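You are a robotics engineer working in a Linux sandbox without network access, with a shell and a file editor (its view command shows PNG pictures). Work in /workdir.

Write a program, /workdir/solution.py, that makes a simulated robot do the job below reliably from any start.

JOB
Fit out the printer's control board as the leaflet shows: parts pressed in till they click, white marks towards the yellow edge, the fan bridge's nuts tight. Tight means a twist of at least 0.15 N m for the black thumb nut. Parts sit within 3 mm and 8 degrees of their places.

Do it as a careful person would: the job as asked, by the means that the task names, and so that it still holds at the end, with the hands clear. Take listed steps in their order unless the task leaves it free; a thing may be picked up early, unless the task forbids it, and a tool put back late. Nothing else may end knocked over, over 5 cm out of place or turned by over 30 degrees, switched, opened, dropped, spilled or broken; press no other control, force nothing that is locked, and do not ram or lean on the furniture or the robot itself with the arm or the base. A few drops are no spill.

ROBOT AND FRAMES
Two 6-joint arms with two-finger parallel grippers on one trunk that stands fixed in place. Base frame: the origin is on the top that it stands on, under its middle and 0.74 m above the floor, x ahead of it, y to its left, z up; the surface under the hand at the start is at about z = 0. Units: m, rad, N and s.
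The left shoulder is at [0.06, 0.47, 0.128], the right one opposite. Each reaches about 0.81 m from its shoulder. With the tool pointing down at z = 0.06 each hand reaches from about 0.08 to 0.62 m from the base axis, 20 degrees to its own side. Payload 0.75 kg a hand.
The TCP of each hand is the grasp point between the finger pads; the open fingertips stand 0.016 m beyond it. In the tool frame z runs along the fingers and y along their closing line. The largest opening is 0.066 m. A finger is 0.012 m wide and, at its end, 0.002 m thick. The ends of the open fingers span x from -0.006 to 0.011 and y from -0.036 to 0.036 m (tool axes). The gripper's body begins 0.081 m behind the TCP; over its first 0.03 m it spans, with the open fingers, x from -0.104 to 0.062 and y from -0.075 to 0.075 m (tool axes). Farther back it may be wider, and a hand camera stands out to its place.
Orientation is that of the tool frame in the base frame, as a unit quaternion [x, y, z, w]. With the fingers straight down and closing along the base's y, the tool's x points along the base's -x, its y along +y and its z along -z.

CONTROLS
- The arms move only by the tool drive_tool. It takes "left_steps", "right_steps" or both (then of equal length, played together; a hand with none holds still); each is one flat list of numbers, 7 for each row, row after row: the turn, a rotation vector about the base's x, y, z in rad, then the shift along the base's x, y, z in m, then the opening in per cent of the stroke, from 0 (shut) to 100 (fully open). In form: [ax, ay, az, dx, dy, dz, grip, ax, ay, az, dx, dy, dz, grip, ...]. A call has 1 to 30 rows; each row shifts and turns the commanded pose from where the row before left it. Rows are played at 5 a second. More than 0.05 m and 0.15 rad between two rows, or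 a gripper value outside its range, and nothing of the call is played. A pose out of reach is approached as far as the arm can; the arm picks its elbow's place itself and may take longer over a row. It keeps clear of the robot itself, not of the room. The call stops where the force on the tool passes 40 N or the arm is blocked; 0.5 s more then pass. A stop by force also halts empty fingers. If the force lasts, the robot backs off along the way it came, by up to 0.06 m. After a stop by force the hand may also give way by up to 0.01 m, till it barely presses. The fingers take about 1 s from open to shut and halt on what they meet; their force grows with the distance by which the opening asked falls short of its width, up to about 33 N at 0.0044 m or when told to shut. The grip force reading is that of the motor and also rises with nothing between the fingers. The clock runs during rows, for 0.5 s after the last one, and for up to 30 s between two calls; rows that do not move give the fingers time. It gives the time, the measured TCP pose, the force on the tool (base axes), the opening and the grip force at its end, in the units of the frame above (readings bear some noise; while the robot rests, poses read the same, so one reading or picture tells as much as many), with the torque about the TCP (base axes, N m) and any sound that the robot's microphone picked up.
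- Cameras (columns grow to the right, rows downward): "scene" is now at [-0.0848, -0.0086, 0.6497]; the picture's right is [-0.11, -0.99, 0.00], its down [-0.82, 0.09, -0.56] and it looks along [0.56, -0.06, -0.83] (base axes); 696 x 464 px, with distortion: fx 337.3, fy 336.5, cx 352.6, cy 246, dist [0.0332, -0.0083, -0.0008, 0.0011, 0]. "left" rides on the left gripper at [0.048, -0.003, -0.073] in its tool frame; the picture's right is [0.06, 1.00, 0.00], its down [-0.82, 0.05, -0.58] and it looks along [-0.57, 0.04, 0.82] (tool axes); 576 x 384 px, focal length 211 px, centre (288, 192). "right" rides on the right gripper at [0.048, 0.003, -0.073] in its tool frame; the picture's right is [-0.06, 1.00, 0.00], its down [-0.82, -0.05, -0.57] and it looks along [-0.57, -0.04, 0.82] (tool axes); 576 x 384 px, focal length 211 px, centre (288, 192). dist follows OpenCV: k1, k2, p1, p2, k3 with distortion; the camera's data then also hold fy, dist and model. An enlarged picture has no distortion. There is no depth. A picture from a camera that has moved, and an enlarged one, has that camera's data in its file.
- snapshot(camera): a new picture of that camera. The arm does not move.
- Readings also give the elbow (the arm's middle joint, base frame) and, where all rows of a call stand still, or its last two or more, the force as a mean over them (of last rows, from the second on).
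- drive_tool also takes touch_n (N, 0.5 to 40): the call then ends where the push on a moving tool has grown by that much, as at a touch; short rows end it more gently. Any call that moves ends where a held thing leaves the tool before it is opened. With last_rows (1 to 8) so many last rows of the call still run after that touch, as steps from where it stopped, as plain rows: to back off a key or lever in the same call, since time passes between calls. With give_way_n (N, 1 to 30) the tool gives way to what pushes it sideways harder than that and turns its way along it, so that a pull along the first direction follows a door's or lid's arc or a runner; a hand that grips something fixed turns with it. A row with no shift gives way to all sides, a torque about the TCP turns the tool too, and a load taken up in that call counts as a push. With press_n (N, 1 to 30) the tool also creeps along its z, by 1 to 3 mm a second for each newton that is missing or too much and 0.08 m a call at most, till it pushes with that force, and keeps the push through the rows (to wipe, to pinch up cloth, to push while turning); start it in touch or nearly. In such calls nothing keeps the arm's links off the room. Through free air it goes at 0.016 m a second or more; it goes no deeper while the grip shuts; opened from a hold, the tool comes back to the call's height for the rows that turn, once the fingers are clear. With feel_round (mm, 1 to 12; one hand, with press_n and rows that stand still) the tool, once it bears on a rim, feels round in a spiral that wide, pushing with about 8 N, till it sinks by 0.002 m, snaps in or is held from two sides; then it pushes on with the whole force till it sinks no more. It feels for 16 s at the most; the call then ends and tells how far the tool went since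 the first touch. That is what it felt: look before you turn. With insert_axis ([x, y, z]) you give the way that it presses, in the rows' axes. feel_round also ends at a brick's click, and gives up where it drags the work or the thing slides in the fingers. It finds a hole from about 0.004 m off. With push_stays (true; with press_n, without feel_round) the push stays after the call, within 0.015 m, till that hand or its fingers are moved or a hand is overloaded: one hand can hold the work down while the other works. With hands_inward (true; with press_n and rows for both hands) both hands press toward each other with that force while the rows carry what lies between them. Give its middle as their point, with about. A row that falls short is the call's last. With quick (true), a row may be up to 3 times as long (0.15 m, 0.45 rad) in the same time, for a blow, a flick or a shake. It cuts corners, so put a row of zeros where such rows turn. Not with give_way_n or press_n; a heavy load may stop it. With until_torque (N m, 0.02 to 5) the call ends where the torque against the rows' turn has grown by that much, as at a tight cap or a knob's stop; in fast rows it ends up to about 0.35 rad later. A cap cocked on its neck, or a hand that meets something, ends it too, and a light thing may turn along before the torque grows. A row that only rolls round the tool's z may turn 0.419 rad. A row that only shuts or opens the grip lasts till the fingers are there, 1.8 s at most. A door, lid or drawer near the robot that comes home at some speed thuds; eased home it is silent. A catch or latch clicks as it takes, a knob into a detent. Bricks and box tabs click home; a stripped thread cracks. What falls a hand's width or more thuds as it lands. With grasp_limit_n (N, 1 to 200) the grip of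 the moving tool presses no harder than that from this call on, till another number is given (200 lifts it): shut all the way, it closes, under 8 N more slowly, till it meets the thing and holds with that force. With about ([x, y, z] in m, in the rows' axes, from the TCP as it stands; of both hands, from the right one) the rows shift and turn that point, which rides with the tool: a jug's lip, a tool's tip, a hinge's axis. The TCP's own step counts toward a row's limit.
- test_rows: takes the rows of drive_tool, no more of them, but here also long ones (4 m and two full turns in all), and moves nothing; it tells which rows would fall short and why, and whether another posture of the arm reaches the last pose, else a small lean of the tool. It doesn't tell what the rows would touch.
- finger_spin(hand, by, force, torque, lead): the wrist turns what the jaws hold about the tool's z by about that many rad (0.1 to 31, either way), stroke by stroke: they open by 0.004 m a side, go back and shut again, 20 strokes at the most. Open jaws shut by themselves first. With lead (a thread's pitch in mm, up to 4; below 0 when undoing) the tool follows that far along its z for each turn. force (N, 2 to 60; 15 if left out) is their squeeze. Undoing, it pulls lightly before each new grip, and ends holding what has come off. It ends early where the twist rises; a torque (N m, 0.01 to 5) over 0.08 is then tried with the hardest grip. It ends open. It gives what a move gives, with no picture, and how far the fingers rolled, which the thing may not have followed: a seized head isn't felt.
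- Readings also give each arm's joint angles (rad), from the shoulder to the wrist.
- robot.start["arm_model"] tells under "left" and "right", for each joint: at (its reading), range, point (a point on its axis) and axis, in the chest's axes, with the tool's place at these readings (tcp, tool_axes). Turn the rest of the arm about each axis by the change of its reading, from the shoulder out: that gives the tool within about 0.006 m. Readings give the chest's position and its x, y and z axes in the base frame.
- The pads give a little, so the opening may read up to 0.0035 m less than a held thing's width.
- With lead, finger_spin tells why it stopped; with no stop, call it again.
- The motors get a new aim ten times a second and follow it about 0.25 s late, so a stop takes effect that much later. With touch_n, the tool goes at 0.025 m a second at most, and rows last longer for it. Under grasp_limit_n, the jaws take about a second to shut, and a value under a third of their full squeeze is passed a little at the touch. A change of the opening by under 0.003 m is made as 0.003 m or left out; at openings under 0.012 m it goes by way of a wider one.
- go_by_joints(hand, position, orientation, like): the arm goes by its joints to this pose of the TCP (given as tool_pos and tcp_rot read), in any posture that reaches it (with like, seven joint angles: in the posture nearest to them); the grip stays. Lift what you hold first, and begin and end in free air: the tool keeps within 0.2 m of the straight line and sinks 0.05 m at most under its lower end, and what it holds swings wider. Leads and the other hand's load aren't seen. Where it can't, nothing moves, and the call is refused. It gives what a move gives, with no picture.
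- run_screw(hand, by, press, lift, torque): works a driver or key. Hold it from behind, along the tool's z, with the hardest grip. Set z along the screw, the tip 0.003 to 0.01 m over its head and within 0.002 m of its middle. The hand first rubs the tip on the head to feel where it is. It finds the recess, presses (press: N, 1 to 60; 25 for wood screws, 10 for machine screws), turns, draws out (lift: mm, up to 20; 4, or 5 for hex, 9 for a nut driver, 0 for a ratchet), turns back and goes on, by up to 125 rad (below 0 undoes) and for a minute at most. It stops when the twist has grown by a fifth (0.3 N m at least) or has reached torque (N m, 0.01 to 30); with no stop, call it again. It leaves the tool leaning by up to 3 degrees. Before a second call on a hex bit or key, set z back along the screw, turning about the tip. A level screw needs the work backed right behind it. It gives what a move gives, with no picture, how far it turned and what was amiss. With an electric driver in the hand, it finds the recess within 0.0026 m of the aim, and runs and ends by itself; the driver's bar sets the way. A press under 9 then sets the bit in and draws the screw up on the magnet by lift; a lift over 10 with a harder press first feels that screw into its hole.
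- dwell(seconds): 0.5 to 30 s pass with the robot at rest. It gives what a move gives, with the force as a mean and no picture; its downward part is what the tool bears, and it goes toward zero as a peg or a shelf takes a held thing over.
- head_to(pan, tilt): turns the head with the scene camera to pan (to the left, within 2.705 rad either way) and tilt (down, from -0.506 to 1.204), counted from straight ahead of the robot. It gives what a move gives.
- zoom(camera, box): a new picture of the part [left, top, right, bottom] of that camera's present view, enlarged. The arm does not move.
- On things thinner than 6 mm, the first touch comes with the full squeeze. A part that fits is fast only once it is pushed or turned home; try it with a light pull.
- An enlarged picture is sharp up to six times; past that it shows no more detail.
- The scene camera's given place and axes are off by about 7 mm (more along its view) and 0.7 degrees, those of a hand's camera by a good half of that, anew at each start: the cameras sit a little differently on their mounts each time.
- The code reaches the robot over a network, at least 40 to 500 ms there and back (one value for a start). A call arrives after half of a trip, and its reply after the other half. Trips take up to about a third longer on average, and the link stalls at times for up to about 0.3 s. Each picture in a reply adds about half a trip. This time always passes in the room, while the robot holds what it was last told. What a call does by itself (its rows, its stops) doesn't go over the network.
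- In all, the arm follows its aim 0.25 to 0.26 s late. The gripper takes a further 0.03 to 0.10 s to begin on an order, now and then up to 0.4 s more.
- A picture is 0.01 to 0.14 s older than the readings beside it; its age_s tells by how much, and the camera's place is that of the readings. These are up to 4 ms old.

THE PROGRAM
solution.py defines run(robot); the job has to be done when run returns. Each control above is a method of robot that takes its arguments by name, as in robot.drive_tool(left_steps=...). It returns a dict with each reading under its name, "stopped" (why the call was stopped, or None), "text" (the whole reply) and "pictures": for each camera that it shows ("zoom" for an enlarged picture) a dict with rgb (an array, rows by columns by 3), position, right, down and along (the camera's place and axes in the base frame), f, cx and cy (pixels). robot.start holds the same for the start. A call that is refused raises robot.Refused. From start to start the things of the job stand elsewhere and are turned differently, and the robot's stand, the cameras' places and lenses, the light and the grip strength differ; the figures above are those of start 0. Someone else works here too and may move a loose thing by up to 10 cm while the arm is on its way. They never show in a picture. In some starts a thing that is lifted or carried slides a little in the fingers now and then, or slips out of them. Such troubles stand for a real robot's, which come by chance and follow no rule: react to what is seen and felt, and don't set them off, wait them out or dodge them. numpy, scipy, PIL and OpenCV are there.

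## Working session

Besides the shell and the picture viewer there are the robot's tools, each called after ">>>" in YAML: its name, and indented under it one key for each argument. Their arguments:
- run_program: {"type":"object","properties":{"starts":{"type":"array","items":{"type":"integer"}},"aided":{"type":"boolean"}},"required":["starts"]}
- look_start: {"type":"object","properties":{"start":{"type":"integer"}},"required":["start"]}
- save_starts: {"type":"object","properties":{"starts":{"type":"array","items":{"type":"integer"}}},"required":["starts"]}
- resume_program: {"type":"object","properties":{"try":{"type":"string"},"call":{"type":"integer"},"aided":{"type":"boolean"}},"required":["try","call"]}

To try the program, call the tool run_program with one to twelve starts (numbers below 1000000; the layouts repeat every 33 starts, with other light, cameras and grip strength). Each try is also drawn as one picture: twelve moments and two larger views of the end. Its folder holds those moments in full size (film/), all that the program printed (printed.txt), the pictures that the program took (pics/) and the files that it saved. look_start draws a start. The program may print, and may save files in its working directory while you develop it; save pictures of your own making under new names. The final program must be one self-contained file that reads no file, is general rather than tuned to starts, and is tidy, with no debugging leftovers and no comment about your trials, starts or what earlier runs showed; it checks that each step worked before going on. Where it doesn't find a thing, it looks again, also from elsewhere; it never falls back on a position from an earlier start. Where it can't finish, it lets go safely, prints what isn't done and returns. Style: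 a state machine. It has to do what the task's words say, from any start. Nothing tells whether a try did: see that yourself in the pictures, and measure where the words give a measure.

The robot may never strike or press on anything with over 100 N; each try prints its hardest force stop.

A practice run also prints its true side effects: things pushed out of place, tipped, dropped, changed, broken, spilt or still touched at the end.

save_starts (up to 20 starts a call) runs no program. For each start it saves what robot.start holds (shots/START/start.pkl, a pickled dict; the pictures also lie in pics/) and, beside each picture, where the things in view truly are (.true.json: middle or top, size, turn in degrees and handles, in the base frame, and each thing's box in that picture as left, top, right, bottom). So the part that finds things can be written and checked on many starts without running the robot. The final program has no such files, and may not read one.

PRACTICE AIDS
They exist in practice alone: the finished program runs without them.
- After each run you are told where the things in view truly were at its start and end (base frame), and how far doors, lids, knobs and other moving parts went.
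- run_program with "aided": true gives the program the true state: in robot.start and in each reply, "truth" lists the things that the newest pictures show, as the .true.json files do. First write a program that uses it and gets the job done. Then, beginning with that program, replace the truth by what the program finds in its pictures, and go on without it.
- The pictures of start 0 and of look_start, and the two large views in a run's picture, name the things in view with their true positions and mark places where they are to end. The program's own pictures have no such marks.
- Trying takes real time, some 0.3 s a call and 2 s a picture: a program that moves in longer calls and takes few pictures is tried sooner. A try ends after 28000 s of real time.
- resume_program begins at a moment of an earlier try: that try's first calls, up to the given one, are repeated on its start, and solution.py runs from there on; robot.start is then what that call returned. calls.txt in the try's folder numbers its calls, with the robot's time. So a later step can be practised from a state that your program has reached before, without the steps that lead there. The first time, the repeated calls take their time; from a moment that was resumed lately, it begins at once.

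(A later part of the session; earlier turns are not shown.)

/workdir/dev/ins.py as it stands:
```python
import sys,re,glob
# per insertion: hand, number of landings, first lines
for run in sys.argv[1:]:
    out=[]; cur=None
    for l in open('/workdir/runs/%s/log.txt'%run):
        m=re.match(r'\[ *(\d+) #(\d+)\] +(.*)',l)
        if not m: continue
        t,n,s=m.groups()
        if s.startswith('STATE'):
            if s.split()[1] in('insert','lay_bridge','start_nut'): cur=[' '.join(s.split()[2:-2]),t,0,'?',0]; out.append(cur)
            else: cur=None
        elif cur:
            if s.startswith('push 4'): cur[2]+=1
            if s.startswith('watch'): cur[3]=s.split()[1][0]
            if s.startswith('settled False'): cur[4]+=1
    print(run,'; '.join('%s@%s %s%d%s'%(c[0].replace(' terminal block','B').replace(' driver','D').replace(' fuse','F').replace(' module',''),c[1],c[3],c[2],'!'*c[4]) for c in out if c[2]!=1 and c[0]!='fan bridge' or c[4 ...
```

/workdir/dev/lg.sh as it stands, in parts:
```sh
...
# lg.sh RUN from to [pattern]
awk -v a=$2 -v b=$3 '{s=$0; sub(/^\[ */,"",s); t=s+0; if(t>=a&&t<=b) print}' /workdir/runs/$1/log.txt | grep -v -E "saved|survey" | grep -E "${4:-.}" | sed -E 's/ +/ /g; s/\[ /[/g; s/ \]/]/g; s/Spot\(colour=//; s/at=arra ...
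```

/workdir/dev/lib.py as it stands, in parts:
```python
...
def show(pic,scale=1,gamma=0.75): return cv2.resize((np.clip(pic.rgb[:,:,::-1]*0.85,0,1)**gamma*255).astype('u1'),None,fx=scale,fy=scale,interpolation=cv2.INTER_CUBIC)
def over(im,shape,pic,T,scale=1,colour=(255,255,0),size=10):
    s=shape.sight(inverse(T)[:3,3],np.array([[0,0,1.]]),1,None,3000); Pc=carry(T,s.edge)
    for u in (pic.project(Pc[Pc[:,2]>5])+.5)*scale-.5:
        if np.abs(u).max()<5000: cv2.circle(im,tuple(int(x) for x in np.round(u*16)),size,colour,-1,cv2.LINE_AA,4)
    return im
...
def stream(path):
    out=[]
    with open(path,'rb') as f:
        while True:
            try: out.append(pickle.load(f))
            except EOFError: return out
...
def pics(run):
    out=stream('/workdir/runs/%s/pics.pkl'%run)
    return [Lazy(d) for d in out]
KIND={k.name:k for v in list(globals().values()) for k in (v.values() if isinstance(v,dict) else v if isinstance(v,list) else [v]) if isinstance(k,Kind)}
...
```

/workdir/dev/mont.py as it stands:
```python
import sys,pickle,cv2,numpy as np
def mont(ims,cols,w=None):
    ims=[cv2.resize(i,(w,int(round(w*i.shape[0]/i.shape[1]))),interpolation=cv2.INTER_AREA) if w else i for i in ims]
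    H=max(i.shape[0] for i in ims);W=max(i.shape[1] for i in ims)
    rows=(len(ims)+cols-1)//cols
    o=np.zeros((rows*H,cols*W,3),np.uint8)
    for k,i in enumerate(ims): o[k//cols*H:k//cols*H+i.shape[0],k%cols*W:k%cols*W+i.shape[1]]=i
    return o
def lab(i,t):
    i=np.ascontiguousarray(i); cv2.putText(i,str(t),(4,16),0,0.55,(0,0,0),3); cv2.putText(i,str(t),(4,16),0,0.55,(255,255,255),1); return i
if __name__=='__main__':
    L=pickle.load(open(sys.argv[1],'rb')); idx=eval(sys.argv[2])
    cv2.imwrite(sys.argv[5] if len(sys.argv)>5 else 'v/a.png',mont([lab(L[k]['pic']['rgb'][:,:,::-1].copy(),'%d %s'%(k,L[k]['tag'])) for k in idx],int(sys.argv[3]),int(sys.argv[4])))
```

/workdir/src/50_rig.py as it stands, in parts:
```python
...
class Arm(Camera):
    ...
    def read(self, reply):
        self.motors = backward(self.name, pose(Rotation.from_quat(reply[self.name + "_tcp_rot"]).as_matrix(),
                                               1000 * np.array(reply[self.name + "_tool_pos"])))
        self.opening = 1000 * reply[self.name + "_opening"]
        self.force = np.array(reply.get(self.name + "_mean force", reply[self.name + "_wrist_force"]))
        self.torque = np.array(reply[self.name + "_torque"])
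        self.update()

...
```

>>> run_program:
  starts: [41,42,43,44,45,46,47,48]
  aided: true

```text
start 41: the program ran to its end; ended at 2606 s after 1302 calls; force stops 0; side effects: none; picture: runs/037_start41/film.png
truly, at the start (base frame, m): fan bridge middle [0.435, 0.245, 0.016], turned -90.0 degrees; blue driver module middle [0.335, 0.136, 0.016], turned -168.0 degrees; blue driver module middle [0.427, 0.382, 0.011], turned 98.0 degrees; gold driver module middle [0.302, 0.381, 0.011], turned 90.0 degrees; gold driver module middle [0.307, 0.176, 0.016], turned -178.0 degrees; red driver module middle [0.303, 0.219, 0.016], turned 159.0 degrees; processor module middle [0.359, 0.21, 0.015], turned -141.0 degrees; wireless module middle [0.351, 0.381, 0.009], turned -169.0 degrees; plug-in relay middle [0.138, 0.324, 0.008], turned -159.0 degrees; plug-in relay middle [0.142, 0.157, 0.008], turned -95.0 degrees; red fuse middle [0.307, -0.134, 0.011], turned -6.0 degrees; blue fuse middle [0.135, -0.299, 0.003], turned -21.0 degrees; yellow fuse middle [0.182, -0.274, 0.003], turned 118.0 degrees; green terminal block middle [0.364, -0.269, 0.015], turned -75.0 degrees; green terminal block middle [0.209, -0.385, 0.008], turned -130.0 degrees; orange terminal block middle [0.084, -0.206, 0.007], turned 135.0 degrees
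truly, at the end (base frame, m): fan bridge middle [0.378, 0.006, 0.103], turned 93.0 degrees; blue driver module middle [0.375, 0.07, 0.076], turned -88.0 degrees; blue driver module middle [0.377, 0.038, 0.076], turned -87.0 degrees; gold driver module middle [0.38, -0.026, 0.076], turned -87.0 degrees; gold driver module middle [0.378, 0.006, 0.076], turned -87.0 degrees; red driver module middle [0.381, -0.058, 0.076], turned -88.0 degrees; processor module middle [0.332, 0.052, 0.071], turned -87.0 degrees; wireless module middle [0.335, 0.001, 0.071], turned -87.0 degrees; plug-in relay middle [0.338, -0.077, 0.08], turned 93.0 degrees; plug-in relay middle [0.337, -0.04, 0.08], turned 93.0 degrees; red fuse middle [0.286, 0.092, 0.074], turned -88.0 degrees; blue fuse middle [0.288, 0.07, 0.074], turned -88.0 degrees; yellow fuse middle [0.289, 0.048, 0.074], turned -89.0 degrees; green terminal block middle [0.29, 0.018, 0.075], turned -88.0 degrees; green terminal block middle [0.291, -0.011, 0.075], turned -87.0 degrees; orange terminal block middle [0.293, -0.045, 0.075], turned -88.0 degrees
hand_over: stopped in row 7 (right hand): the held thing left the tool; the commanded pose is now the measured one
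inspect: the red fuse has slipped out
hand_over: stopped in row 9 (right hand): the held thing left the tool; the commanded pose is now the measured one
inspect: the yellow fuse has slipped out
lay_bridge: stopped in row 4 (left hand): the held thing left the tool; the commanded pose is now the measured one
inspect: the fan bridge has slipped out
lay_bridge: stopped in row 11 (left hand): the held thing left the tool; the commanded pose is now the measured one
inspect: the fan bridge has slipped out
put_down: the thumb nut had to be set down

start 42: the program ran to its end; ended at 1907 s after 1229 calls; force stops 0; side effects: none; picture: runs/037_start42/film.png
truly, at the start (base frame, m): fan bridge middle [0.435, 0.245, 0.016], turned -90.0 degrees; blue driver module middle [0.36, 0.33, 0.02], turned -90.0 degrees; blue driver module middle [0.358, 0.236, 0.016], turned -6.0 degrees; gold driver module middle [0.426, 0.386, 0.012], turned 6.0 degrees; gold driver module middle [0.326, 0.193, 0.016], turned 126.0 degrees; red driver module middle [0.345, 0.138, 0.016], turned -22.0 degrees; processor module middle [0.3, 0.305, 0.015], turned -90.0 degrees; wireless module middle [0.5, 0.252, 0.012], turned -176.0 degrees; plug-in relay middle [0.271, 0.392, 0.011], turned 87.0 degrees; plug-in relay middle [0.118, 0.146, 0.008], turned -33.0 degrees; red fuse middle [0.321, -0.41, 0.003], turned -15.0 degrees; blue fuse middle [0.225, -0.324, 0.011], turned -115.0 degrees; yellow fuse middle [0.102, -0.303, 0.003], turned -47.0 degrees; green terminal block middle [0.136, -0.142, 0.007], turned 162.0 degrees; green terminal block middle [0.31, -0.459, 0.007], turned -64.0 degrees; orange terminal block middle [0.341, -0.171, 0.015], turned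 -110.0 degrees
truly, at the end (base frame, m): fan bridge middle [0.378, -0.001, 0.103], turned 89.0 degrees; blue driver module middle [0.379, 0.03, 0.076], turned -91.0 degrees; blue driver module middle [0.379, 0.062, 0.076], turned -91.0 degrees; gold driver module middle [0.378, -0.034, 0.076], turned -90.0 degrees; gold driver module middle [0.378, -0.002, 0.076], turned -91.0 degrees; red driver module middle [0.378, -0.066, 0.076], turned -91.0 degrees; processor module middle [0.335, 0.047, 0.071], turned -91.0 degrees; wireless module middle [0.335, -0.004, 0.071], turned -91.0 degrees; plug-in relay middle [0.334, -0.082, 0.08], turned 89.0 degrees; plug-in relay middle [0.334, -0.045, 0.08], turned 89.0 degrees; red fuse middle [0.291, 0.089, 0.074], turned -91.0 degrees; blue fuse middle [0.291, 0.067, 0.074], turned -91.0 degrees; yellow fuse middle [0.291, 0.045, 0.074], turned -91.0 degrees; green terminal block middle [0.291, 0.015, 0.075], turned -91.0 degrees; green terminal block middle [0.29, -0.014, 0.075], turned -90.0 degrees; orange terminal block middle [0.29, -0.048, 0.075], turned -91.0 degrees
check: the blue driver does not sit home
pick: the red fuse is not where it was
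put_down: the thumb nut had to be set down

start 43: the program ran to its end; ended at 2836 s after 1368 calls; force stops 0; side effects: trial tower was pushed out of place; picture: runs/037_start43/film.png
truly, at the start (base frame, m): fan bridge middle [0.435, 0.045, 0.016], turned -90.0 degrees; blue driver module middle [0.383, 0.14, 0.016], turned 62.0 degrees; blue driver module middle [0.296, -0.022, 0.016], turned -145.0 degrees; gold driver module middle [0.38, 0.039, 0.016], turned 157.0 degrees; gold driver module middle [0.483, 0.096, 0.016], turned -128.0 degrees; red driver module middle [0.306, 0.157, 0.016], turned -140.0 degrees; processor module middle [0.3, 0.105, 0.015], turned -90.0 degrees; wireless module middle [0.352, -0.019, 0.015], turned 159.0 degrees; plug-in relay middle [0.174, 0.209, 0.008], turned -23.0 degrees; plug-in relay middle [0.208, -0.005, 0.016], turned -63.0 degrees; red fuse middle [0.199, -0.35, 0.011], turned -161.0 degrees; blue fuse middle [0.258, -0.553, 0.011], turned -142.0 degrees; yellow fuse middle [0.37, -0.623, 0.003], turned -84.0 degrees; green terminal block middle [0.229, -0.465, 0.015], turned -63.0 degrees; green terminal block middle [0.356, -0.543, 0.015], turned 6.0 degrees; orange terminal block middle [0.334, -0.504, 0.015], turned -112.0 degrees
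truly, at the end (base frame, m): fan bridge middle [0.365, -0.194, 0.103], turned -85.0 degrees; blue driver module middle [0.359, -0.13, 0.076], turned -85.0 degrees; blue driver module middle [0.362, -0.161, 0.076], turned -85.0 degrees; gold driver module middle [0.368, -0.225, 0.076], turned -85.0 degrees; gold driver module middle [0.365, -0.193, 0.076], turned -85.0 degrees; red driver module middle [0.371, -0.257, 0.076], turned -85.0 degrees; processor module middle [0.317, -0.15, 0.071], turned -85.0 degrees; wireless module middle [0.322, -0.2, 0.071], turned -85.0 degrees; plug-in relay middle [0.325, -0.241, 0.08], turned -85.0 degrees; plug-in relay middle [0.328, -0.278, 0.08], turned -85.0 degrees; red fuse middle [0.269, -0.112, 0.074], turned 95.0 degrees; blue fuse middle [0.271, -0.134, 0.074], turned 95.0 degrees; yellow fuse middle [0.273, -0.156, 0.074], turned 96.0 degrees; green terminal block middle [0.276, -0.185, 0.075], turned -85.0 degrees; green terminal block middle [0.279, -0.214, 0.075], turned -85.0 degrees; orange terminal block middle [0.282, -0.248, 0.075], turned -85.0 degrees

start 44: the program ran to its end; ended at 2446 s after 1518 calls; force stops 0; side effects: none; picture: runs/037_start44/film.png
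truly, at the start (base frame, m): fan bridge middle [0.385, 0.245, 0.016], turned -90.0 degrees; blue driver module middle [0.369, 0.378, 0.012], turned 90.0 degrees; blue driver module middle [0.317, 0.276, 0.016], turned 134.0 degrees; gold driver module middle [0.31, 0.24, 0.02], turned -90.0 degrees; gold driver module middle [0.248, 0.221, 0.016], turned -86.0 degrees; red driver module middle [0.284, 0.161, 0.016], turned 160.0 degrees; processor module middle [0.307, 0.344, 0.015], turned -149.0 degrees; wireless module middle [0.445, 0.226, 0.007], turned 92.0 degrees; plug-in relay middle [0.058, 0.313, 0.008], turned 121.0 degrees; plug-in relay middle [0.236, 0.266, 0.016], turned -72.0 degrees; red fuse middle [0.162, -0.27, 0.011], turned -170.0 degrees; blue fuse middle [0.112, -0.317, 0.003], turned 158.0 degrees; yellow fuse middle [0.09, -0.146, 0.003], turned 133.0 degrees; green terminal block middle [0.242, -0.189, 0.015], turned -87.0 degrees; green terminal block middle [0.225, -0.443, 0.007], turned -71.0 degrees; orange terminal block middle [0.273, -0.233, 0.015], turned 8.0 degrees
truly, at the end (base frame, m): fan bridge middle [0.325, 0.002, 0.103], turned -88.0 degrees; blue driver module middle [0.323, 0.065, 0.076], turned -88.0 degrees; blue driver module middle [0.325, 0.033, 0.076], turned -88.0 degrees; gold driver module middle [0.327, -0.031, 0.076], turned -88.0 degrees; gold driver module middle [0.326, 0.001, 0.076], turned -88.0 degrees; red driver module middle [0.328, -0.063, 0.076], turned -88.0 degrees; processor module middle [0.28, 0.048, 0.071], turned -88.0 degrees; wireless module middle [0.282, -0.003, 0.071], turned -88.0 degrees; plug-in relay middle [0.283, -0.044, 0.08], turned 92.0 degrees; plug-in relay middle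 [0.284, -0.082, 0.08], turned -88.0 degrees; red fuse middle [0.235, 0.088, 0.074], turned -89.0 degrees; blue fuse middle [0.235, 0.066, 0.074], turned -88.0 degrees; yellow fuse middle [0.236, 0.044, 0.074], turned 92.0 degrees; green terminal block middle [0.237, 0.014, 0.075], turned -88.0 degrees; green terminal block middle [0.238, -0.015, 0.075], turned -88.0 degrees; orange terminal block middle [0.241, -0.086, 0.075], turned -88.0 degrees
put_down: the thumb nut had to be set down
put_down: the thumb nut had to be set down
put_down: the thumb nut had to be set down
put_down: the thumb nut had to be set down
put_down: the thumb nut had to be set down
put_down: the thumb nut had to be set down
put_down: the thumb nut had to be set down
put_down: the thumb nut had to be set down
put_down: the thumb nut had to be set down
put_down: the thumb nut had to be set down

start 45: the program ran to its end; ended at 2746 s after 1843 calls; force stops 5, the hardest at 40 N; side effects: none; picture: runs/037_start45/film.png
truly, at the start (base frame, m): fan bridge middle [0.435, 0.145, 0.016], turned -90.0 degrees; blue driver module middle [0.372, 0.151, 0.016], turned 148.0 degrees; blue driver module middle [0.451, 0.282, 0.011], turned 101.0 degrees; gold driver module middle [0.339, 0.086, 0.016], turned 73.0 degrees; gold driver module middle [0.5, 0.162, 0.008], turned -61.0 degrees; red driver module middle [0.393, 0.283, 0.01], turned 76.0 degrees; processor module middle [0.301, 0.239, 0.015], turned 0.0 degrees; wireless module middle [0.297, 0.155, 0.015], turned 66.0 degrees; plug-in relay middle [0.124, 0.283, 0.008], turned 25.0 degrees; plug-in relay middle [0.202, 0.028, 0.016], turned 42.0 degrees; red fuse middle [0.329, -0.422, 0.011], turned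 160.0 degrees; blue fuse middle [0.243, -0.458, 0.011], turned 152.0 degrees; yellow fuse middle [0.323, -0.283, 0.011], turned 111.0 degrees; green terminal block middle [0.15, -0.342, 0.007], turned 69.0 degrees; green terminal block middle [0.335, -0.369, 0.015], turned 104.0 degrees; orange terminal block middle [0.352, -0.478, 0.012], turned -14.0 degrees
truly, at the end (base frame, m): fan bridge middle [0.415, 0.357, 0.099], turned -58.0 degrees; blue driver module middle [0.382, 0.41, 0.069], turned -58.0 degrees; blue driver module middle [0.399, 0.383, 0.071], turned -58.0 degrees; gold driver module middle [0.416, 0.356, 0.072], turned -58.0 degrees; gold driver module middle [0.433, 0.329, 0.073], turned -58.0 degrees; red driver module middle [0.45, 0.302, 0.074], turned -58.0 degrees; processor module middle [0.353, 0.374, 0.065], turned -58.0 degrees; wireless module middle [0.38, 0.33, 0.067], turned -58.0 degrees; plug-in relay middle [0.402, 0.296, 0.078], turned -58.0 degrees; plug-in relay middle [0.421, 0.264, 0.079], turned 122.0 degrees; red fuse middle [0.293, 0.386, 0.067], turned 122.0 degrees; blue fuse middle [0.305, 0.367, 0.068], turned -59.0 degrees; yellow fuse middle [0.317, 0.348, 0.068], turned 123.0 degrees; green terminal block middle [0.348, 0.298, 0.072], turned -58.0 degrees; green terminal block middle [0.333, 0.323, 0.071], turned -58.0 degrees; orange terminal block middle [0.386, 0.238, 0.075], turned -58.0 degrees
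insert: a pose is out of reach
check: the wireless module does not sit home
pick: stopped in row 4 (right hand): the held thing left the tool; the commanded pose is now the measured one
inspect: the wireless module has slipped out
check: the relay does not sit home
pick: the relay is not where it was
check: the blue fuse does not sit home
check: the blue fuse does not sit home
check: the blue fuse does not sit home
start_nut: the socket is not to be made out
start_nut: the socket is not to be made out
screw: the nut is off its stud
pick: a pose is out of reach
start_nut: stopped in row 4 (left hand): the arm was blocked; the commanded pose is now the measured one
recover: stopped in row 5 (left hand): the force on the tool passed its limit at 40 N (the readings are from after the stop); the commanded pose is now the measured one
recover: stopped in row 7 (left hand): the force on the tool passed its limit at 40 N (the readings are from after the stop); the commanded pose is now the measured one
recover: stopped in row 7 (left hand): the force on the tool passed its limit at 40 N (the readings are from after the stop); the commanded pose is now the measured one
Not done: thumb nut

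start 46: the program ran to its end; ended at 2359 s after 1461 calls; force stops 4, the hardest at 48 N; side effects: none; picture: runs/037_start46/film.png
truly, at the start (base frame, m): fan bridge middle [0.435, 0.245, 0.016], turned -90.0 degrees; blue driver module middle [0.342, 0.356, 0.016], turned 39.0 degrees; blue driver module middle [0.384, 0.381, 0.008], turned -170.0 degrees; gold driver module middle [0.432, 0.379, 0.011], turned 90.0 degrees; gold driver module middle [0.519, 0.287, 0.011], turned 58.0 degrees; red driver module middle [0.349, 0.187, 0.016], turned -163.0 degrees; processor module middle [0.372, 0.263, 0.015], turned -155.0 degrees; wireless module middle [0.3, 0.225, 0.015], turned -90.0 degrees; plug-in relay middle [0.345, 0.475, 0.008], turned -88.0 degrees; plug-in relay middle [0.223, 0.173, 0.016], turned -173.0 degrees; red fuse middle [0.28, -0.282, 0.011], turned 109.0 degrees; blue fuse middle [0.282, -0.441, 0.003], turned 99.0 degrees; yellow fuse middle [0.35, -0.348, 0.011], turned -114.0 degrees; green terminal block middle [0.328, -0.154, 0.015], turned -3.0 degrees; green terminal block middle [0.362, -0.396, 0.007], turned 0.0 degrees; orange terminal block middle [0.177, -0.258, 0.012], turned -100.0 degrees
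truly, at the end (base frame, m): fan bridge middle [0.373, -0.006, 0.103], turned 86.0 degrees; blue driver module middle [0.378, 0.057, 0.076], turned -94.0 degrees; blue driver module middle [0.376, 0.026, 0.076], turned -95.0 degrees; gold driver module middle [0.371, -0.038, 0.076], turned -94.0 degrees; gold driver module middle [0.373, -0.006, 0.076], turned -94.0 degrees; red driver module middle [0.368, -0.07, 0.076], turned -94.0 degrees; processor module middle [0.333, 0.045, 0.071], turned -94.0 degrees; wireless module middle [0.329, -0.006, 0.071], turned -95.0 degrees; plug-in relay middle [0.323, -0.084, 0.08], turned -94.0 degrees; plug-in relay middle [0.326, -0.047, 0.08], turned -94.0 degrees; red fuse middle [0.292, 0.09, 0.074], turned -94.0 degrees; blue fuse middle [0.291, 0.068, 0.074], turned -95.0 degrees; yellow fuse middle [0.289, 0.046, 0.074], turned -94.0 degrees; green terminal block middle [0.287, 0.016, 0.075], turned -94.0 degrees; green terminal block middle [0.285, -0.013, 0.075], turned -94.0 degrees; orange terminal block middle [0.279, -0.084, 0.075], turned -94.0 degrees
check: the blue driver does not sit home
check: the gold driver does not sit home
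pick: stopped in row 2 (right hand): the force on the tool passed its limit at 48 N (the readings are from after the stop); the commanded pose is now the measured one
pick: the red fuse was missed
pick: stopped in row 2 (right hand): the force on the tool passed its limit at 40 N (the readings are from after the stop); the commanded pose is now the measured one
inspect: the red fuse has slipped out
pick: the red fuse was missed
put_down: stopped in row 30 (right hand): the held thing left the tool; the commanded pose is now the measured one
inspect: the thumb nut has slipped out
hand_over: stopped in row 18 (right hand): the held thing left the tool; the commanded pose is now the measured one
inspect: the thumb nut has slipped out

start 47: the program crashed; ended at 3603 s after 1884 calls; force stops 4, the hardest at 42 N; side effects: none; picture: runs/037_start47/film.png
truly, at the start (base frame, m): fan bridge middle [0.435, 0.445, 0.016], turned -90.0 degrees; blue driver module middle [0.496, 0.475, 0.011], turned 0.0 degrees; blue driver module middle [0.297, 0.566, 0.016], turned -52.0 degrees; gold driver module middle [0.358, 0.413, 0.016], turned 158.0 degrees; gold driver module middle [0.392, 0.441, 0.016], turned 2.0 degrees; red driver module middle [0.319, 0.359, 0.016], turned -123.0 degrees; processor module middle [0.524, 0.521, 0.007], turned 87.0 degrees; wireless module middle [0.364, 0.483, 0.015], turned -63.0 degrees; plug-in relay middle [0.141, 0.594, 0.008], turned -20.0 degrees; plug-in relay middle [0.231, 0.415, 0.016], turned -102.0 degrees; red fuse middle [0.325, 0.055, 0.011], turned -78.0 degrees; blue fuse middle [0.235, -0.228, 0.003], turned 40.0 degrees; yellow fuse middle [0.186, -0.176, 0.003], turned -126.0 degrees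; green terminal block middle [0.057, -0.106, 0.007], turned 90.0 degrees; green terminal block middle [0.274, -0.063, 0.015], turned -87.0 degrees; orange terminal block middle [0.223, 0.028, 0.015], turned -80.0 degrees
truly, at the end (base frame, m): fan bridge middle [0.372, 0.165, 0.104], turned -94.0 degrees; processor module middle [0.331, 0.216, 0.071], turned -94.0 degrees; wireless module middle [0.327, 0.165, 0.072], turned -94.0 degrees; plug-in relay middle [0.321, 0.087, 0.08], turned 86.0 degrees; plug-in relay middle [0.324, 0.124, 0.08], turned 86.0 degrees; red fuse middle [0.291, 0.261, 0.074], turned 86.0 degrees; blue fuse middle [0.289, 0.239, 0.074], turned 87.0 degrees; yellow fuse middle [0.287, 0.217, 0.074], turned -95.0 degrees; green terminal block middle [0.283, 0.158, 0.075], turned -94.0 degrees; green terminal block middle [0.285, 0.187, 0.075], turned -94.0 degrees; orange terminal block middle [0.278, 0.088, 0.075], turned -94.0 degrees; orange terminal block middle [0.28, 0.124, 0.075], turned -94.0 degrees; firmware dongle middle [0.334, 0.26, 0.084], turned 86.0 degrees; black thumb nut middle [0.364, 0.07, 0.11], turned -57.0 degrees; black thumb nut middle [0.496, 0.107, 0.011], turned -175.0 degrees; yellow cloth middle [0.309, -0.431, 0.021], its own corners [[0.252, -0.495, 0.001], [0.227, -0.428, 0.001], [0.382, -0.44, 0.001], [0.358, -0.545, 0.002]], 24% lying open
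pick: the blue driver is not where it was
pick: the processor is not as it was
find: stopped in row 11 (right hand): the force on the tool passed its limit at 40 N (the readings are from after the stop); the commanded pose is now the measured one
find: stopped in row 10 (right hand): the force on the tool passed its limit at 40 N (the readings are from after the stop); the commanded pose is now the measured one
find: stopped in row 11 (right hand): the force on the tool passed its limit at 42 N (the readings are from after the stop); the commanded pose is now the measured one
pick: the red fuse was missed
screw: the nut is off its stud
start_nut: stopped in row 1 (left hand): the held thing left the tool; the commanded pose is now the measured one
inspect: the thumb nut has slipped out
screw: the nut is off its stud
start_nut: stopped in row 24 (left hand): the held thing left the tool; the commanded pose is now the measured one
inspect: the thumb nut has slipped out
find: stopped in row 11 (right hand): the force on the tool passed its limit at 40 N (the readings are from after the stop); the commanded pose is now the measured one
deadline

start 48: the program ran to its end; ended at 2399 s after 1223 calls; force stops 0; side effects: none; picture: runs/037_start48/film.png
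truly, at the start (base frame, m): fan bridge middle [0.458, 0.308, 0.016], turned -95.0 degrees; blue driver module middle [0.391, 0.369, 0.016], turned 18.0 degrees; blue driver module middle [0.362, 0.306, 0.016], turned 162.0 degrees; gold driver module middle [0.298, 0.254, 0.016], turned -79.0 degrees; gold driver module middle [0.371, 0.226, 0.016], turned -15.0 degrees; red driver module middle [0.312, 0.179, 0.016], turned 13.0 degrees; processor module middle [0.3, 0.305, 0.015], turned -90.0 degrees; wireless module middle [0.318, 0.367, 0.015], turned 61.0 degrees; plug-in relay middle [0.223, 0.352, 0.016], turned -67.0 degrees; plug-in relay middle [0.144, 0.157, 0.008], turned 138.0 degrees; red fuse middle [0.342, -0.328, 0.011], turned -117.0 degrees; blue fuse middle [0.054, -0.135, 0.003], turned 24.0 degrees; yellow fuse middle [0.334, -0.382, 0.003], turned -5.0 degrees; green terminal block middle [0.107, -0.167, 0.007], turned 47.0 degrees; green terminal block middle [0.161, -0.234, 0.007], turned -168.0 degrees; orange terminal block middle [0.315, -0.233, 0.015], turned 110.0 degrees
truly, at the end (base frame, m): fan bridge middle [0.376, 0.005, 0.103], turned 91.0 degrees; blue driver module middle [0.376, 0.068, 0.076], turned -89.0 degrees; blue driver module middle [0.376, 0.036, 0.076], turned -89.0 degrees; gold driver module middle [0.377, 0.004, 0.076], turned -89.0 degrees; gold driver module middle [0.378, -0.028, 0.075], turned -89.0 degrees; red driver module middle [0.378, -0.06, 0.076], turned -89.0 degrees; processor module middle [0.332, 0.051, 0.071], turned -89.0 degrees; wireless module middle [0.333, 0.0, 0.071], turned -89.0 degrees; plug-in relay middle [0.334, -0.041, 0.08], turned 91.0 degrees; plug-in relay middle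 [0.335, -0.078, 0.08], turned 91.0 degrees; red fuse middle [0.287, 0.092, 0.074], turned 91.0 degrees; blue fuse middle [0.287, 0.07, 0.074], turned -89.0 degrees; yellow fuse middle [0.288, 0.048, 0.074], turned 92.0 degrees; green terminal block middle [0.289, 0.018, 0.075], turned -89.0 degrees; green terminal block middle [0.289, -0.011, 0.075], turned -89.0 degrees; orange terminal block middle [0.291, -0.082, 0.075], turned -88.0 degrees
```

```bash
cd /workdir; cp -r src bak/src_037
python3 dev/ins.py 037_start4{1,2,3,4,5,6,7,8}; python3 - <<'E'
import cv2,glob
F=sorted(glob.glob('/workdir/runs/037_start43/film/*')); print([f.split('/')[-1] for f in F])
a=cv2.imread(F[0]); b=cv2.imread(F[-1]); print(a.shape,b.shape)
E
```

```text
037_start41 greenB@1562 l2  [22]
037_start42   [21]
037_start43 orangeB@2205 r1!; thumb nut@2623 r1!  [20]
037_start44 blueD@182 l1!; blueD@272 r2; goldD@392 r1!; stick@722 r2!; relay@836 r2; greenB@1329 l1!; orangeB@1578 l1!  [20]
037_start45 blueD@219 r1!; goldD@309 r1!; goldD@393 r1!; wireless@564 l2; wireless@659 l3; relay@1362 r1!; blueF@1513 l2; blueF@1601 r5!!; blueF@1696 r2; greenB@1952 r3!; greenB@2073 r2; thumb nut@2528 r0; thumb nut@2571 r2!; thumb nut@2724 ?0  [28]
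037_start46 goldD@402 r2; goldD@507 r2; orangeB@1616 l1!  [22]
037_start47 thumb nut@2730 l1!; thumb nut@2845 l4!!!!; thumb nut@2958 ?0  [22]
037_start48 blueD@248 r1!; redD@557 r2!; processor@653 l1!; stick@772 r2  [20]
['00_0s.png', '01_79s.png', '02_146s.png', '03_290s.png', '04_554s.png', '05_764s.png', '06_1046s.png', '07_1290s.png', '08_1765s.png', '09_2409s.png', '10_2672s.png', '11_2836s.png']
(400, 640, 3) (400, 640, 3)
```

View /workdir/runs/037_start43/film.png

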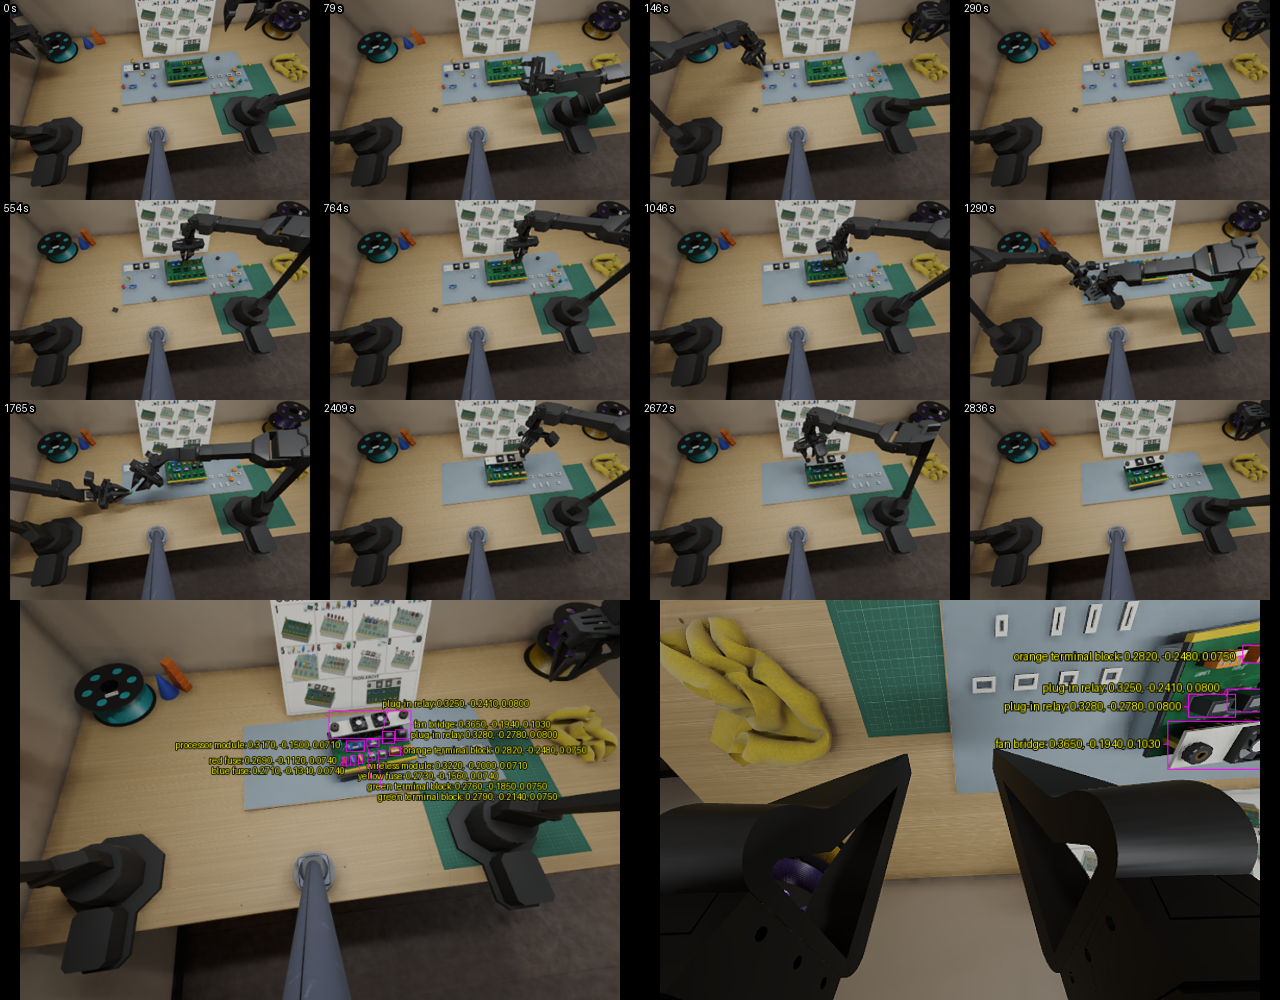

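```bash
cd /workdir; python3 - <<'E'
exec(open('/workdir/dev/lib.py').read())
F=sorted(glob.glob('/workdir/runs/037_start43/film/*'))
cv2.imwrite('v/a.png',mont([lab(cv2.resize(cv2.imread(F[k])[30:170,130:330],None,fx=2,fy=2),F[k].split('/')[-1]) for k in (0,2,3,4,7,11)],3,400))
C=stream('runs/037_start43/calls.pkl'); Q=np.array([[c['n'],c['clock'],*c['arms']['left']['tool'][:3,3]] for c in C]); print(Q[(Q[:,2]>480)][:20])
E
grep -E "examine|bridge Spot|look around" runs/037_start43/log.txt | sed -E 's/ +/ /g; s/Spot\(colour=//; s/at=array//' | cut -c1-90 | awk -F'[][,]' '{print}' | head -12; grep survey runs/037_start43/log.txt | head -1 | cut -c1-1500
```

```text
[[127.   266.3  613.72 372.55  80.71]
 [130.   273.9  628.71 360.38  85.4 ]
 [221.   484.5  484.66  97.21  91.  ]
 [222.   486.6  485.48  99.79  47.74]
 [224.   488.9  483.67  98.05  47.82]
 [225.   490.4  485.79  98.66  47.83]
 [226.   492.5  488.3   99.25  32.98]
 [227.   493.9  485.89 100.09  30.25]
 [228.   495.4  487.83  98.24  30.8 ]
 [229.   496.8  487.63 100.03  33.45]
 [230.   498.3  488.2  100.78  33.65]
 [231.   500.8  487.88 100.43  73.03]]
[ 111 #53] bridge 'black', ([445.15, 17.62, 10. ]), area=1660.0) e 0.83 c 0.96 [array([434
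[ 111 #53] examine 'blue', ([ 265.71, -552.54, 10. ]), area=300.0)
[ 120 #57] examine 'blue', ([394.02, 147.22, 10. ]), area=333.0)
[ 256 #125] look around [ 463.84 -109.91 12.18]
[ 256 #125] examine 'blue', ([637.6 , 379.37, 10. ]), area=963.0)
[ 284 #135] look around [ 465.11 -289.9 11.44]
[ 284 #135] examine 'blue', ([299.62, 120.48, 10. ]), area=514.0)
[ 294 #139] examine 'blue', ([ 319.98, -104.08, 71. ]), area=118.0)
[ 317 #147] look around [338.27 -30.79 12.42]
[ 317 #147] examine 'blue', ([289.86, -17.78, 10. ]), area=32.0)
[ 431 #201] examine 'gold', ([384.57, 43.62, 10. ]), area=321.0)
[ 446 #206] examine 'gold', ([ 368.3 , -613.79, 10. ]), area=368.0)
[  97 #51]  survey gold(318,-749):364 green(234,-471):483 orange(298,-753):80 orange(330,-748):169 green(314,-202):30 green(310,-177):40 red(201,-349):306 green(282,-121):118 black(173,205):647 black(218,665):330 black(257,665):102 black(313,-525):133 black(313,-470):132 black(439,-434):500 blue(266,-553):300 gold(368,-614):368 green(363,-551):555 green(280,-189):102 orange(343,-511):556 orange(279,-471):711 orange(448,-442):30 red(338,-494):38 teal(262,-519):584 green(356,-228):30 green(281,-214):41 green(387,-216):38 green(356,-187):44 green(289,-99):304 green(386,-96):197 black(445,18):1660 black(433,80):970 black(463,77):657 black(385,136):272 blue(394,147):333 blue(684,371):18 gold(384,43):343 gold(489,98):461 orange(667,303):1037 purple(358,-20):376 red(309,160):393 black(323,666):270 blue(638,379):958 teal(620,502):82 teal(601,554):669 teal(565,575):345
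```

View /workdir/v/a.png

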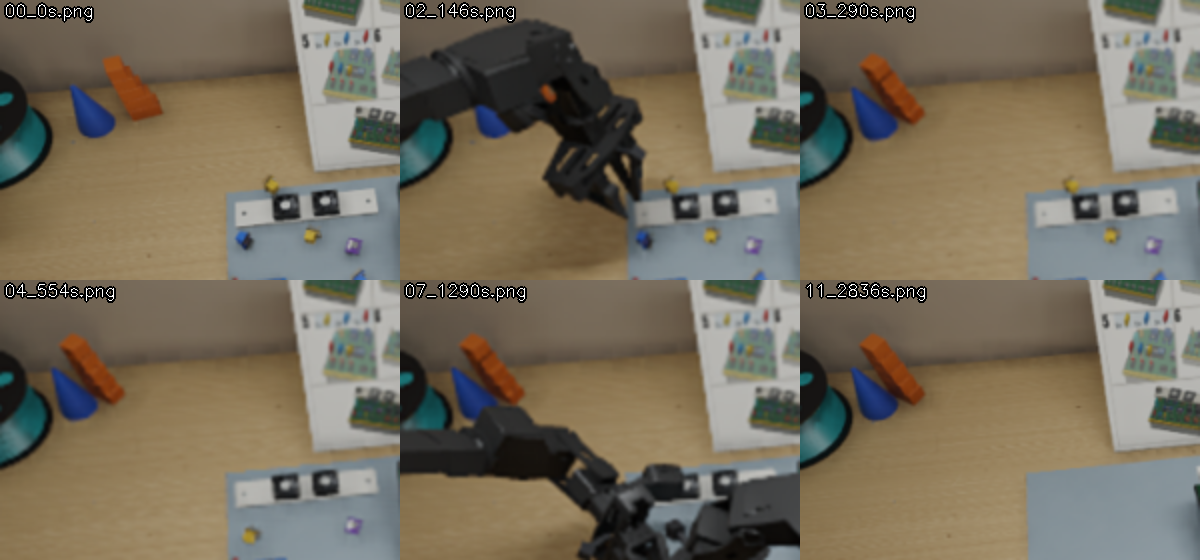

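```bash
cd /workdir; grep -B3 -E "TROUBLE.*force" runs/037_start47/log.txt | grep -v "reply" | sed -E 's/ +/ /g; s/Spot\(colour=//; s/at=array//' | cut -c1-120; grep -B7 -E "TROUBLE.*force" runs/037_start46/log.txt | grep -v "reply" | sed -E 's/ +/ /g; s/Spot\(colour=//; s/at=array//' | cut -c1-150; python3 - <<'E'
exec(open('/workdir/dev/lib.py').read())
for r in (47,46):
    C=stream('runs/037_start%d/calls.pkl'%r)
    for p,c in zip(C,C[1:]):
        if c['stopped'] and 'force' in c['stopped']:
            a=c['arms']['right']; print(r,c['n'],'from',p['arms']['right']['tool'][:3,3],p['arms']['right']['joints'],'\n   at',a['tool'][:3,3],'z',a['tool'][:3,2],a['joints'],'F',a['force'])
E
```

```text
[1405 #710] locate thumb nut e 0.27 c 1.00 seen 66 score 48 [402.22 294.01 28.83] tilt 174
[1405 #710] examine 'black', ([ 602.26, -479.92, 10. ]), area=115.0)
[1414 #712] TROUBLE stopped in row 11 (right hand): the force on the tool passed its limit at 40 N (the readings are fro
--
[1526 #762] examine 'black', ([ 612.84, -486.4 , 10. ]), area=107.0)
[1535 #764] TROUBLE stopped in row 10 (right hand): the force on the tool passed its limit at 40 N (the readings are fro
--
[1574 #789] examine 'black', ([ 613.12, -486.24, 10. ]), area=101.0)
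[1584 #791] TROUBLE stopped in row 11 (right hand): the force on the tool passed its limit at 42 N (the readings are fro
--
[3385 #1778] examine 'black', ([ 612.86, -486.37, 10. ]), area=97.0)
[3394 #1780] TROUBLE stopped in row 11 (right hand): the force on the tool passed its limit at 40 N (the readings are fr
[1086 #683] watch right red fuse OK e 0.80 c 0.88 seen 113 sure 0 turned 0.5 side 0.2 depth -0.2 (raw -0.1 0.1deg) sd 1.1
[1086 #683] afloat 0.6 -> 0.3
[1086 #683] settled True [-0.63 0.57 -0.12 0.81 0.86 -2.05]
[1090 #685] TROUBLE stopped in row 2 (right hand): the force on the tool passed its limit at 48 N (the readings are from after the stop); the commande
--
[1134 #712] watch right red fuse OK e 0.73 c 0.98 seen 143 sure 0 turned 0.2 side 0.4 depth -0.1 (raw -0.1 0.0deg) sd 0.9
[1134 #712] afloat 0.5 -> 0.3
[1135 #713] settled True [-0.45 0.2 -0.29 -0.41 -0.35 0.85]
[1138 #715] TROUBLE stopped in row 2 (right hand): the force on the tool passed its limit at 40 N (the readings are from after the stop); the commande
47 712 from [ 297.82 -557.63  258.04] [-0.35 -0.32  1.81 -0.    1.69 -0.35] 
   at [ 552.32 -504.84   97.31] z [ 0.37  0.03 -0.93] [-0.1   0.29  1.68  0.09  0.8  -0.29] F [ 3.5 -1.3 -1.6]
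47 764 from [ 300.31 -558.02  255.44] [-0.34 -0.33  1.82 -0.02  1.66 -0.34] 
   at [ 544.92 -503.74  146.6 ] z [ 0.32 -0.   -0.95] [-0.08  0.24  1.56  0.03  1.01  0.19] F [ 4.3 -0.5  4.8]
47 791 from [ 295.87 -561.69  255.23] [-0.37 -0.35  1.84  0.    1.65 -0.37] 
   at [ 550.07 -500.96  125.29] z [ 0.35 -0.06 -0.94] [-0.05  0.26  1.61 -0.05  0.91 -0.11] F [-0.6 -0.7 -0.5]
47 1780 from [ 298.23 -555.9   259.7 ] [-0.36 -0.35  1.83  0.01  1.66 -0.35] 
   at [ 546.47 -498.22  117.13] z [ 0.33 -0.18 -0.93] [ 0.02  0.27  1.64 -0.24  0.91  0.17] F [5.1 0.5 0.2]
46 161 from [384.94  18.45  92.51] [0.94 0.73 0.92 0.13 1.27 2.49] 
   at [385.13  18.05  92.81] z [ 0.02  0.25 -0.97] [0.94 0.73 0.93 0.13 1.27 2.49] F [11.57 19.22 33.4 ]
46 685 from [ 275.64 -281.9    29.99] [ 0.71 -0.    2.3   0.01  0.83 -1.18] 
   at [ 275.22 -282.15   30.4 ] z [ 0.    0.02 -1.  ] [ 0.71 -0.01  2.3   0.01  0.84 -1.19] F [-3.5 -2.8  7.9]
46 715 from [ 277.82 -288.95   29.63] [ 0.69 -0.01  2.31  0.    0.83  1.94] 
   at [ 279.12 -288.4    29.83] z [ 0.01  0.02 -1.  ] [ 0.69 -0.01  2.31  0.01  0.83  1.93] F [-2.3 -2.8  8.1]
46 726 from [ 276.56 -285.27   29.82] [ 0.7  -0.02  2.31  0.02  0.82 -1.21] 
   at [ 280.35 -285.21   27.89] z [ 0.01  0.03 -1.  ] [ 0.69 -0.    2.31  0.02  0.81 -1.23] F [-9.65 -6.4  33.63]
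```

```bash
cd /workdir; python3 - <<'E'
exec(open('/workdir/dev/lib.py').read())
a=cv2.imread(sorted(glob.glob('runs/037_start47/film/*'))[0]); s=cv2.imread(sorted(glob.glob('runs/037_start47/pics/*scene*.png'))[0])
L=[d for d in pics('037_start46') if d['n'] in (683,712)]
cv2.imwrite('v/a.png',mont([lab(a,'47'),lab(s,'47 scene')]+[lab(over(show(d['P']),KIND[d['kind']].shape,d['P'],d['T']),'46 #%d'%d['n']) for d in L],2,600))
print(len(glob.glob('shots/*/start.pkl')))
E
```

```text
33
```

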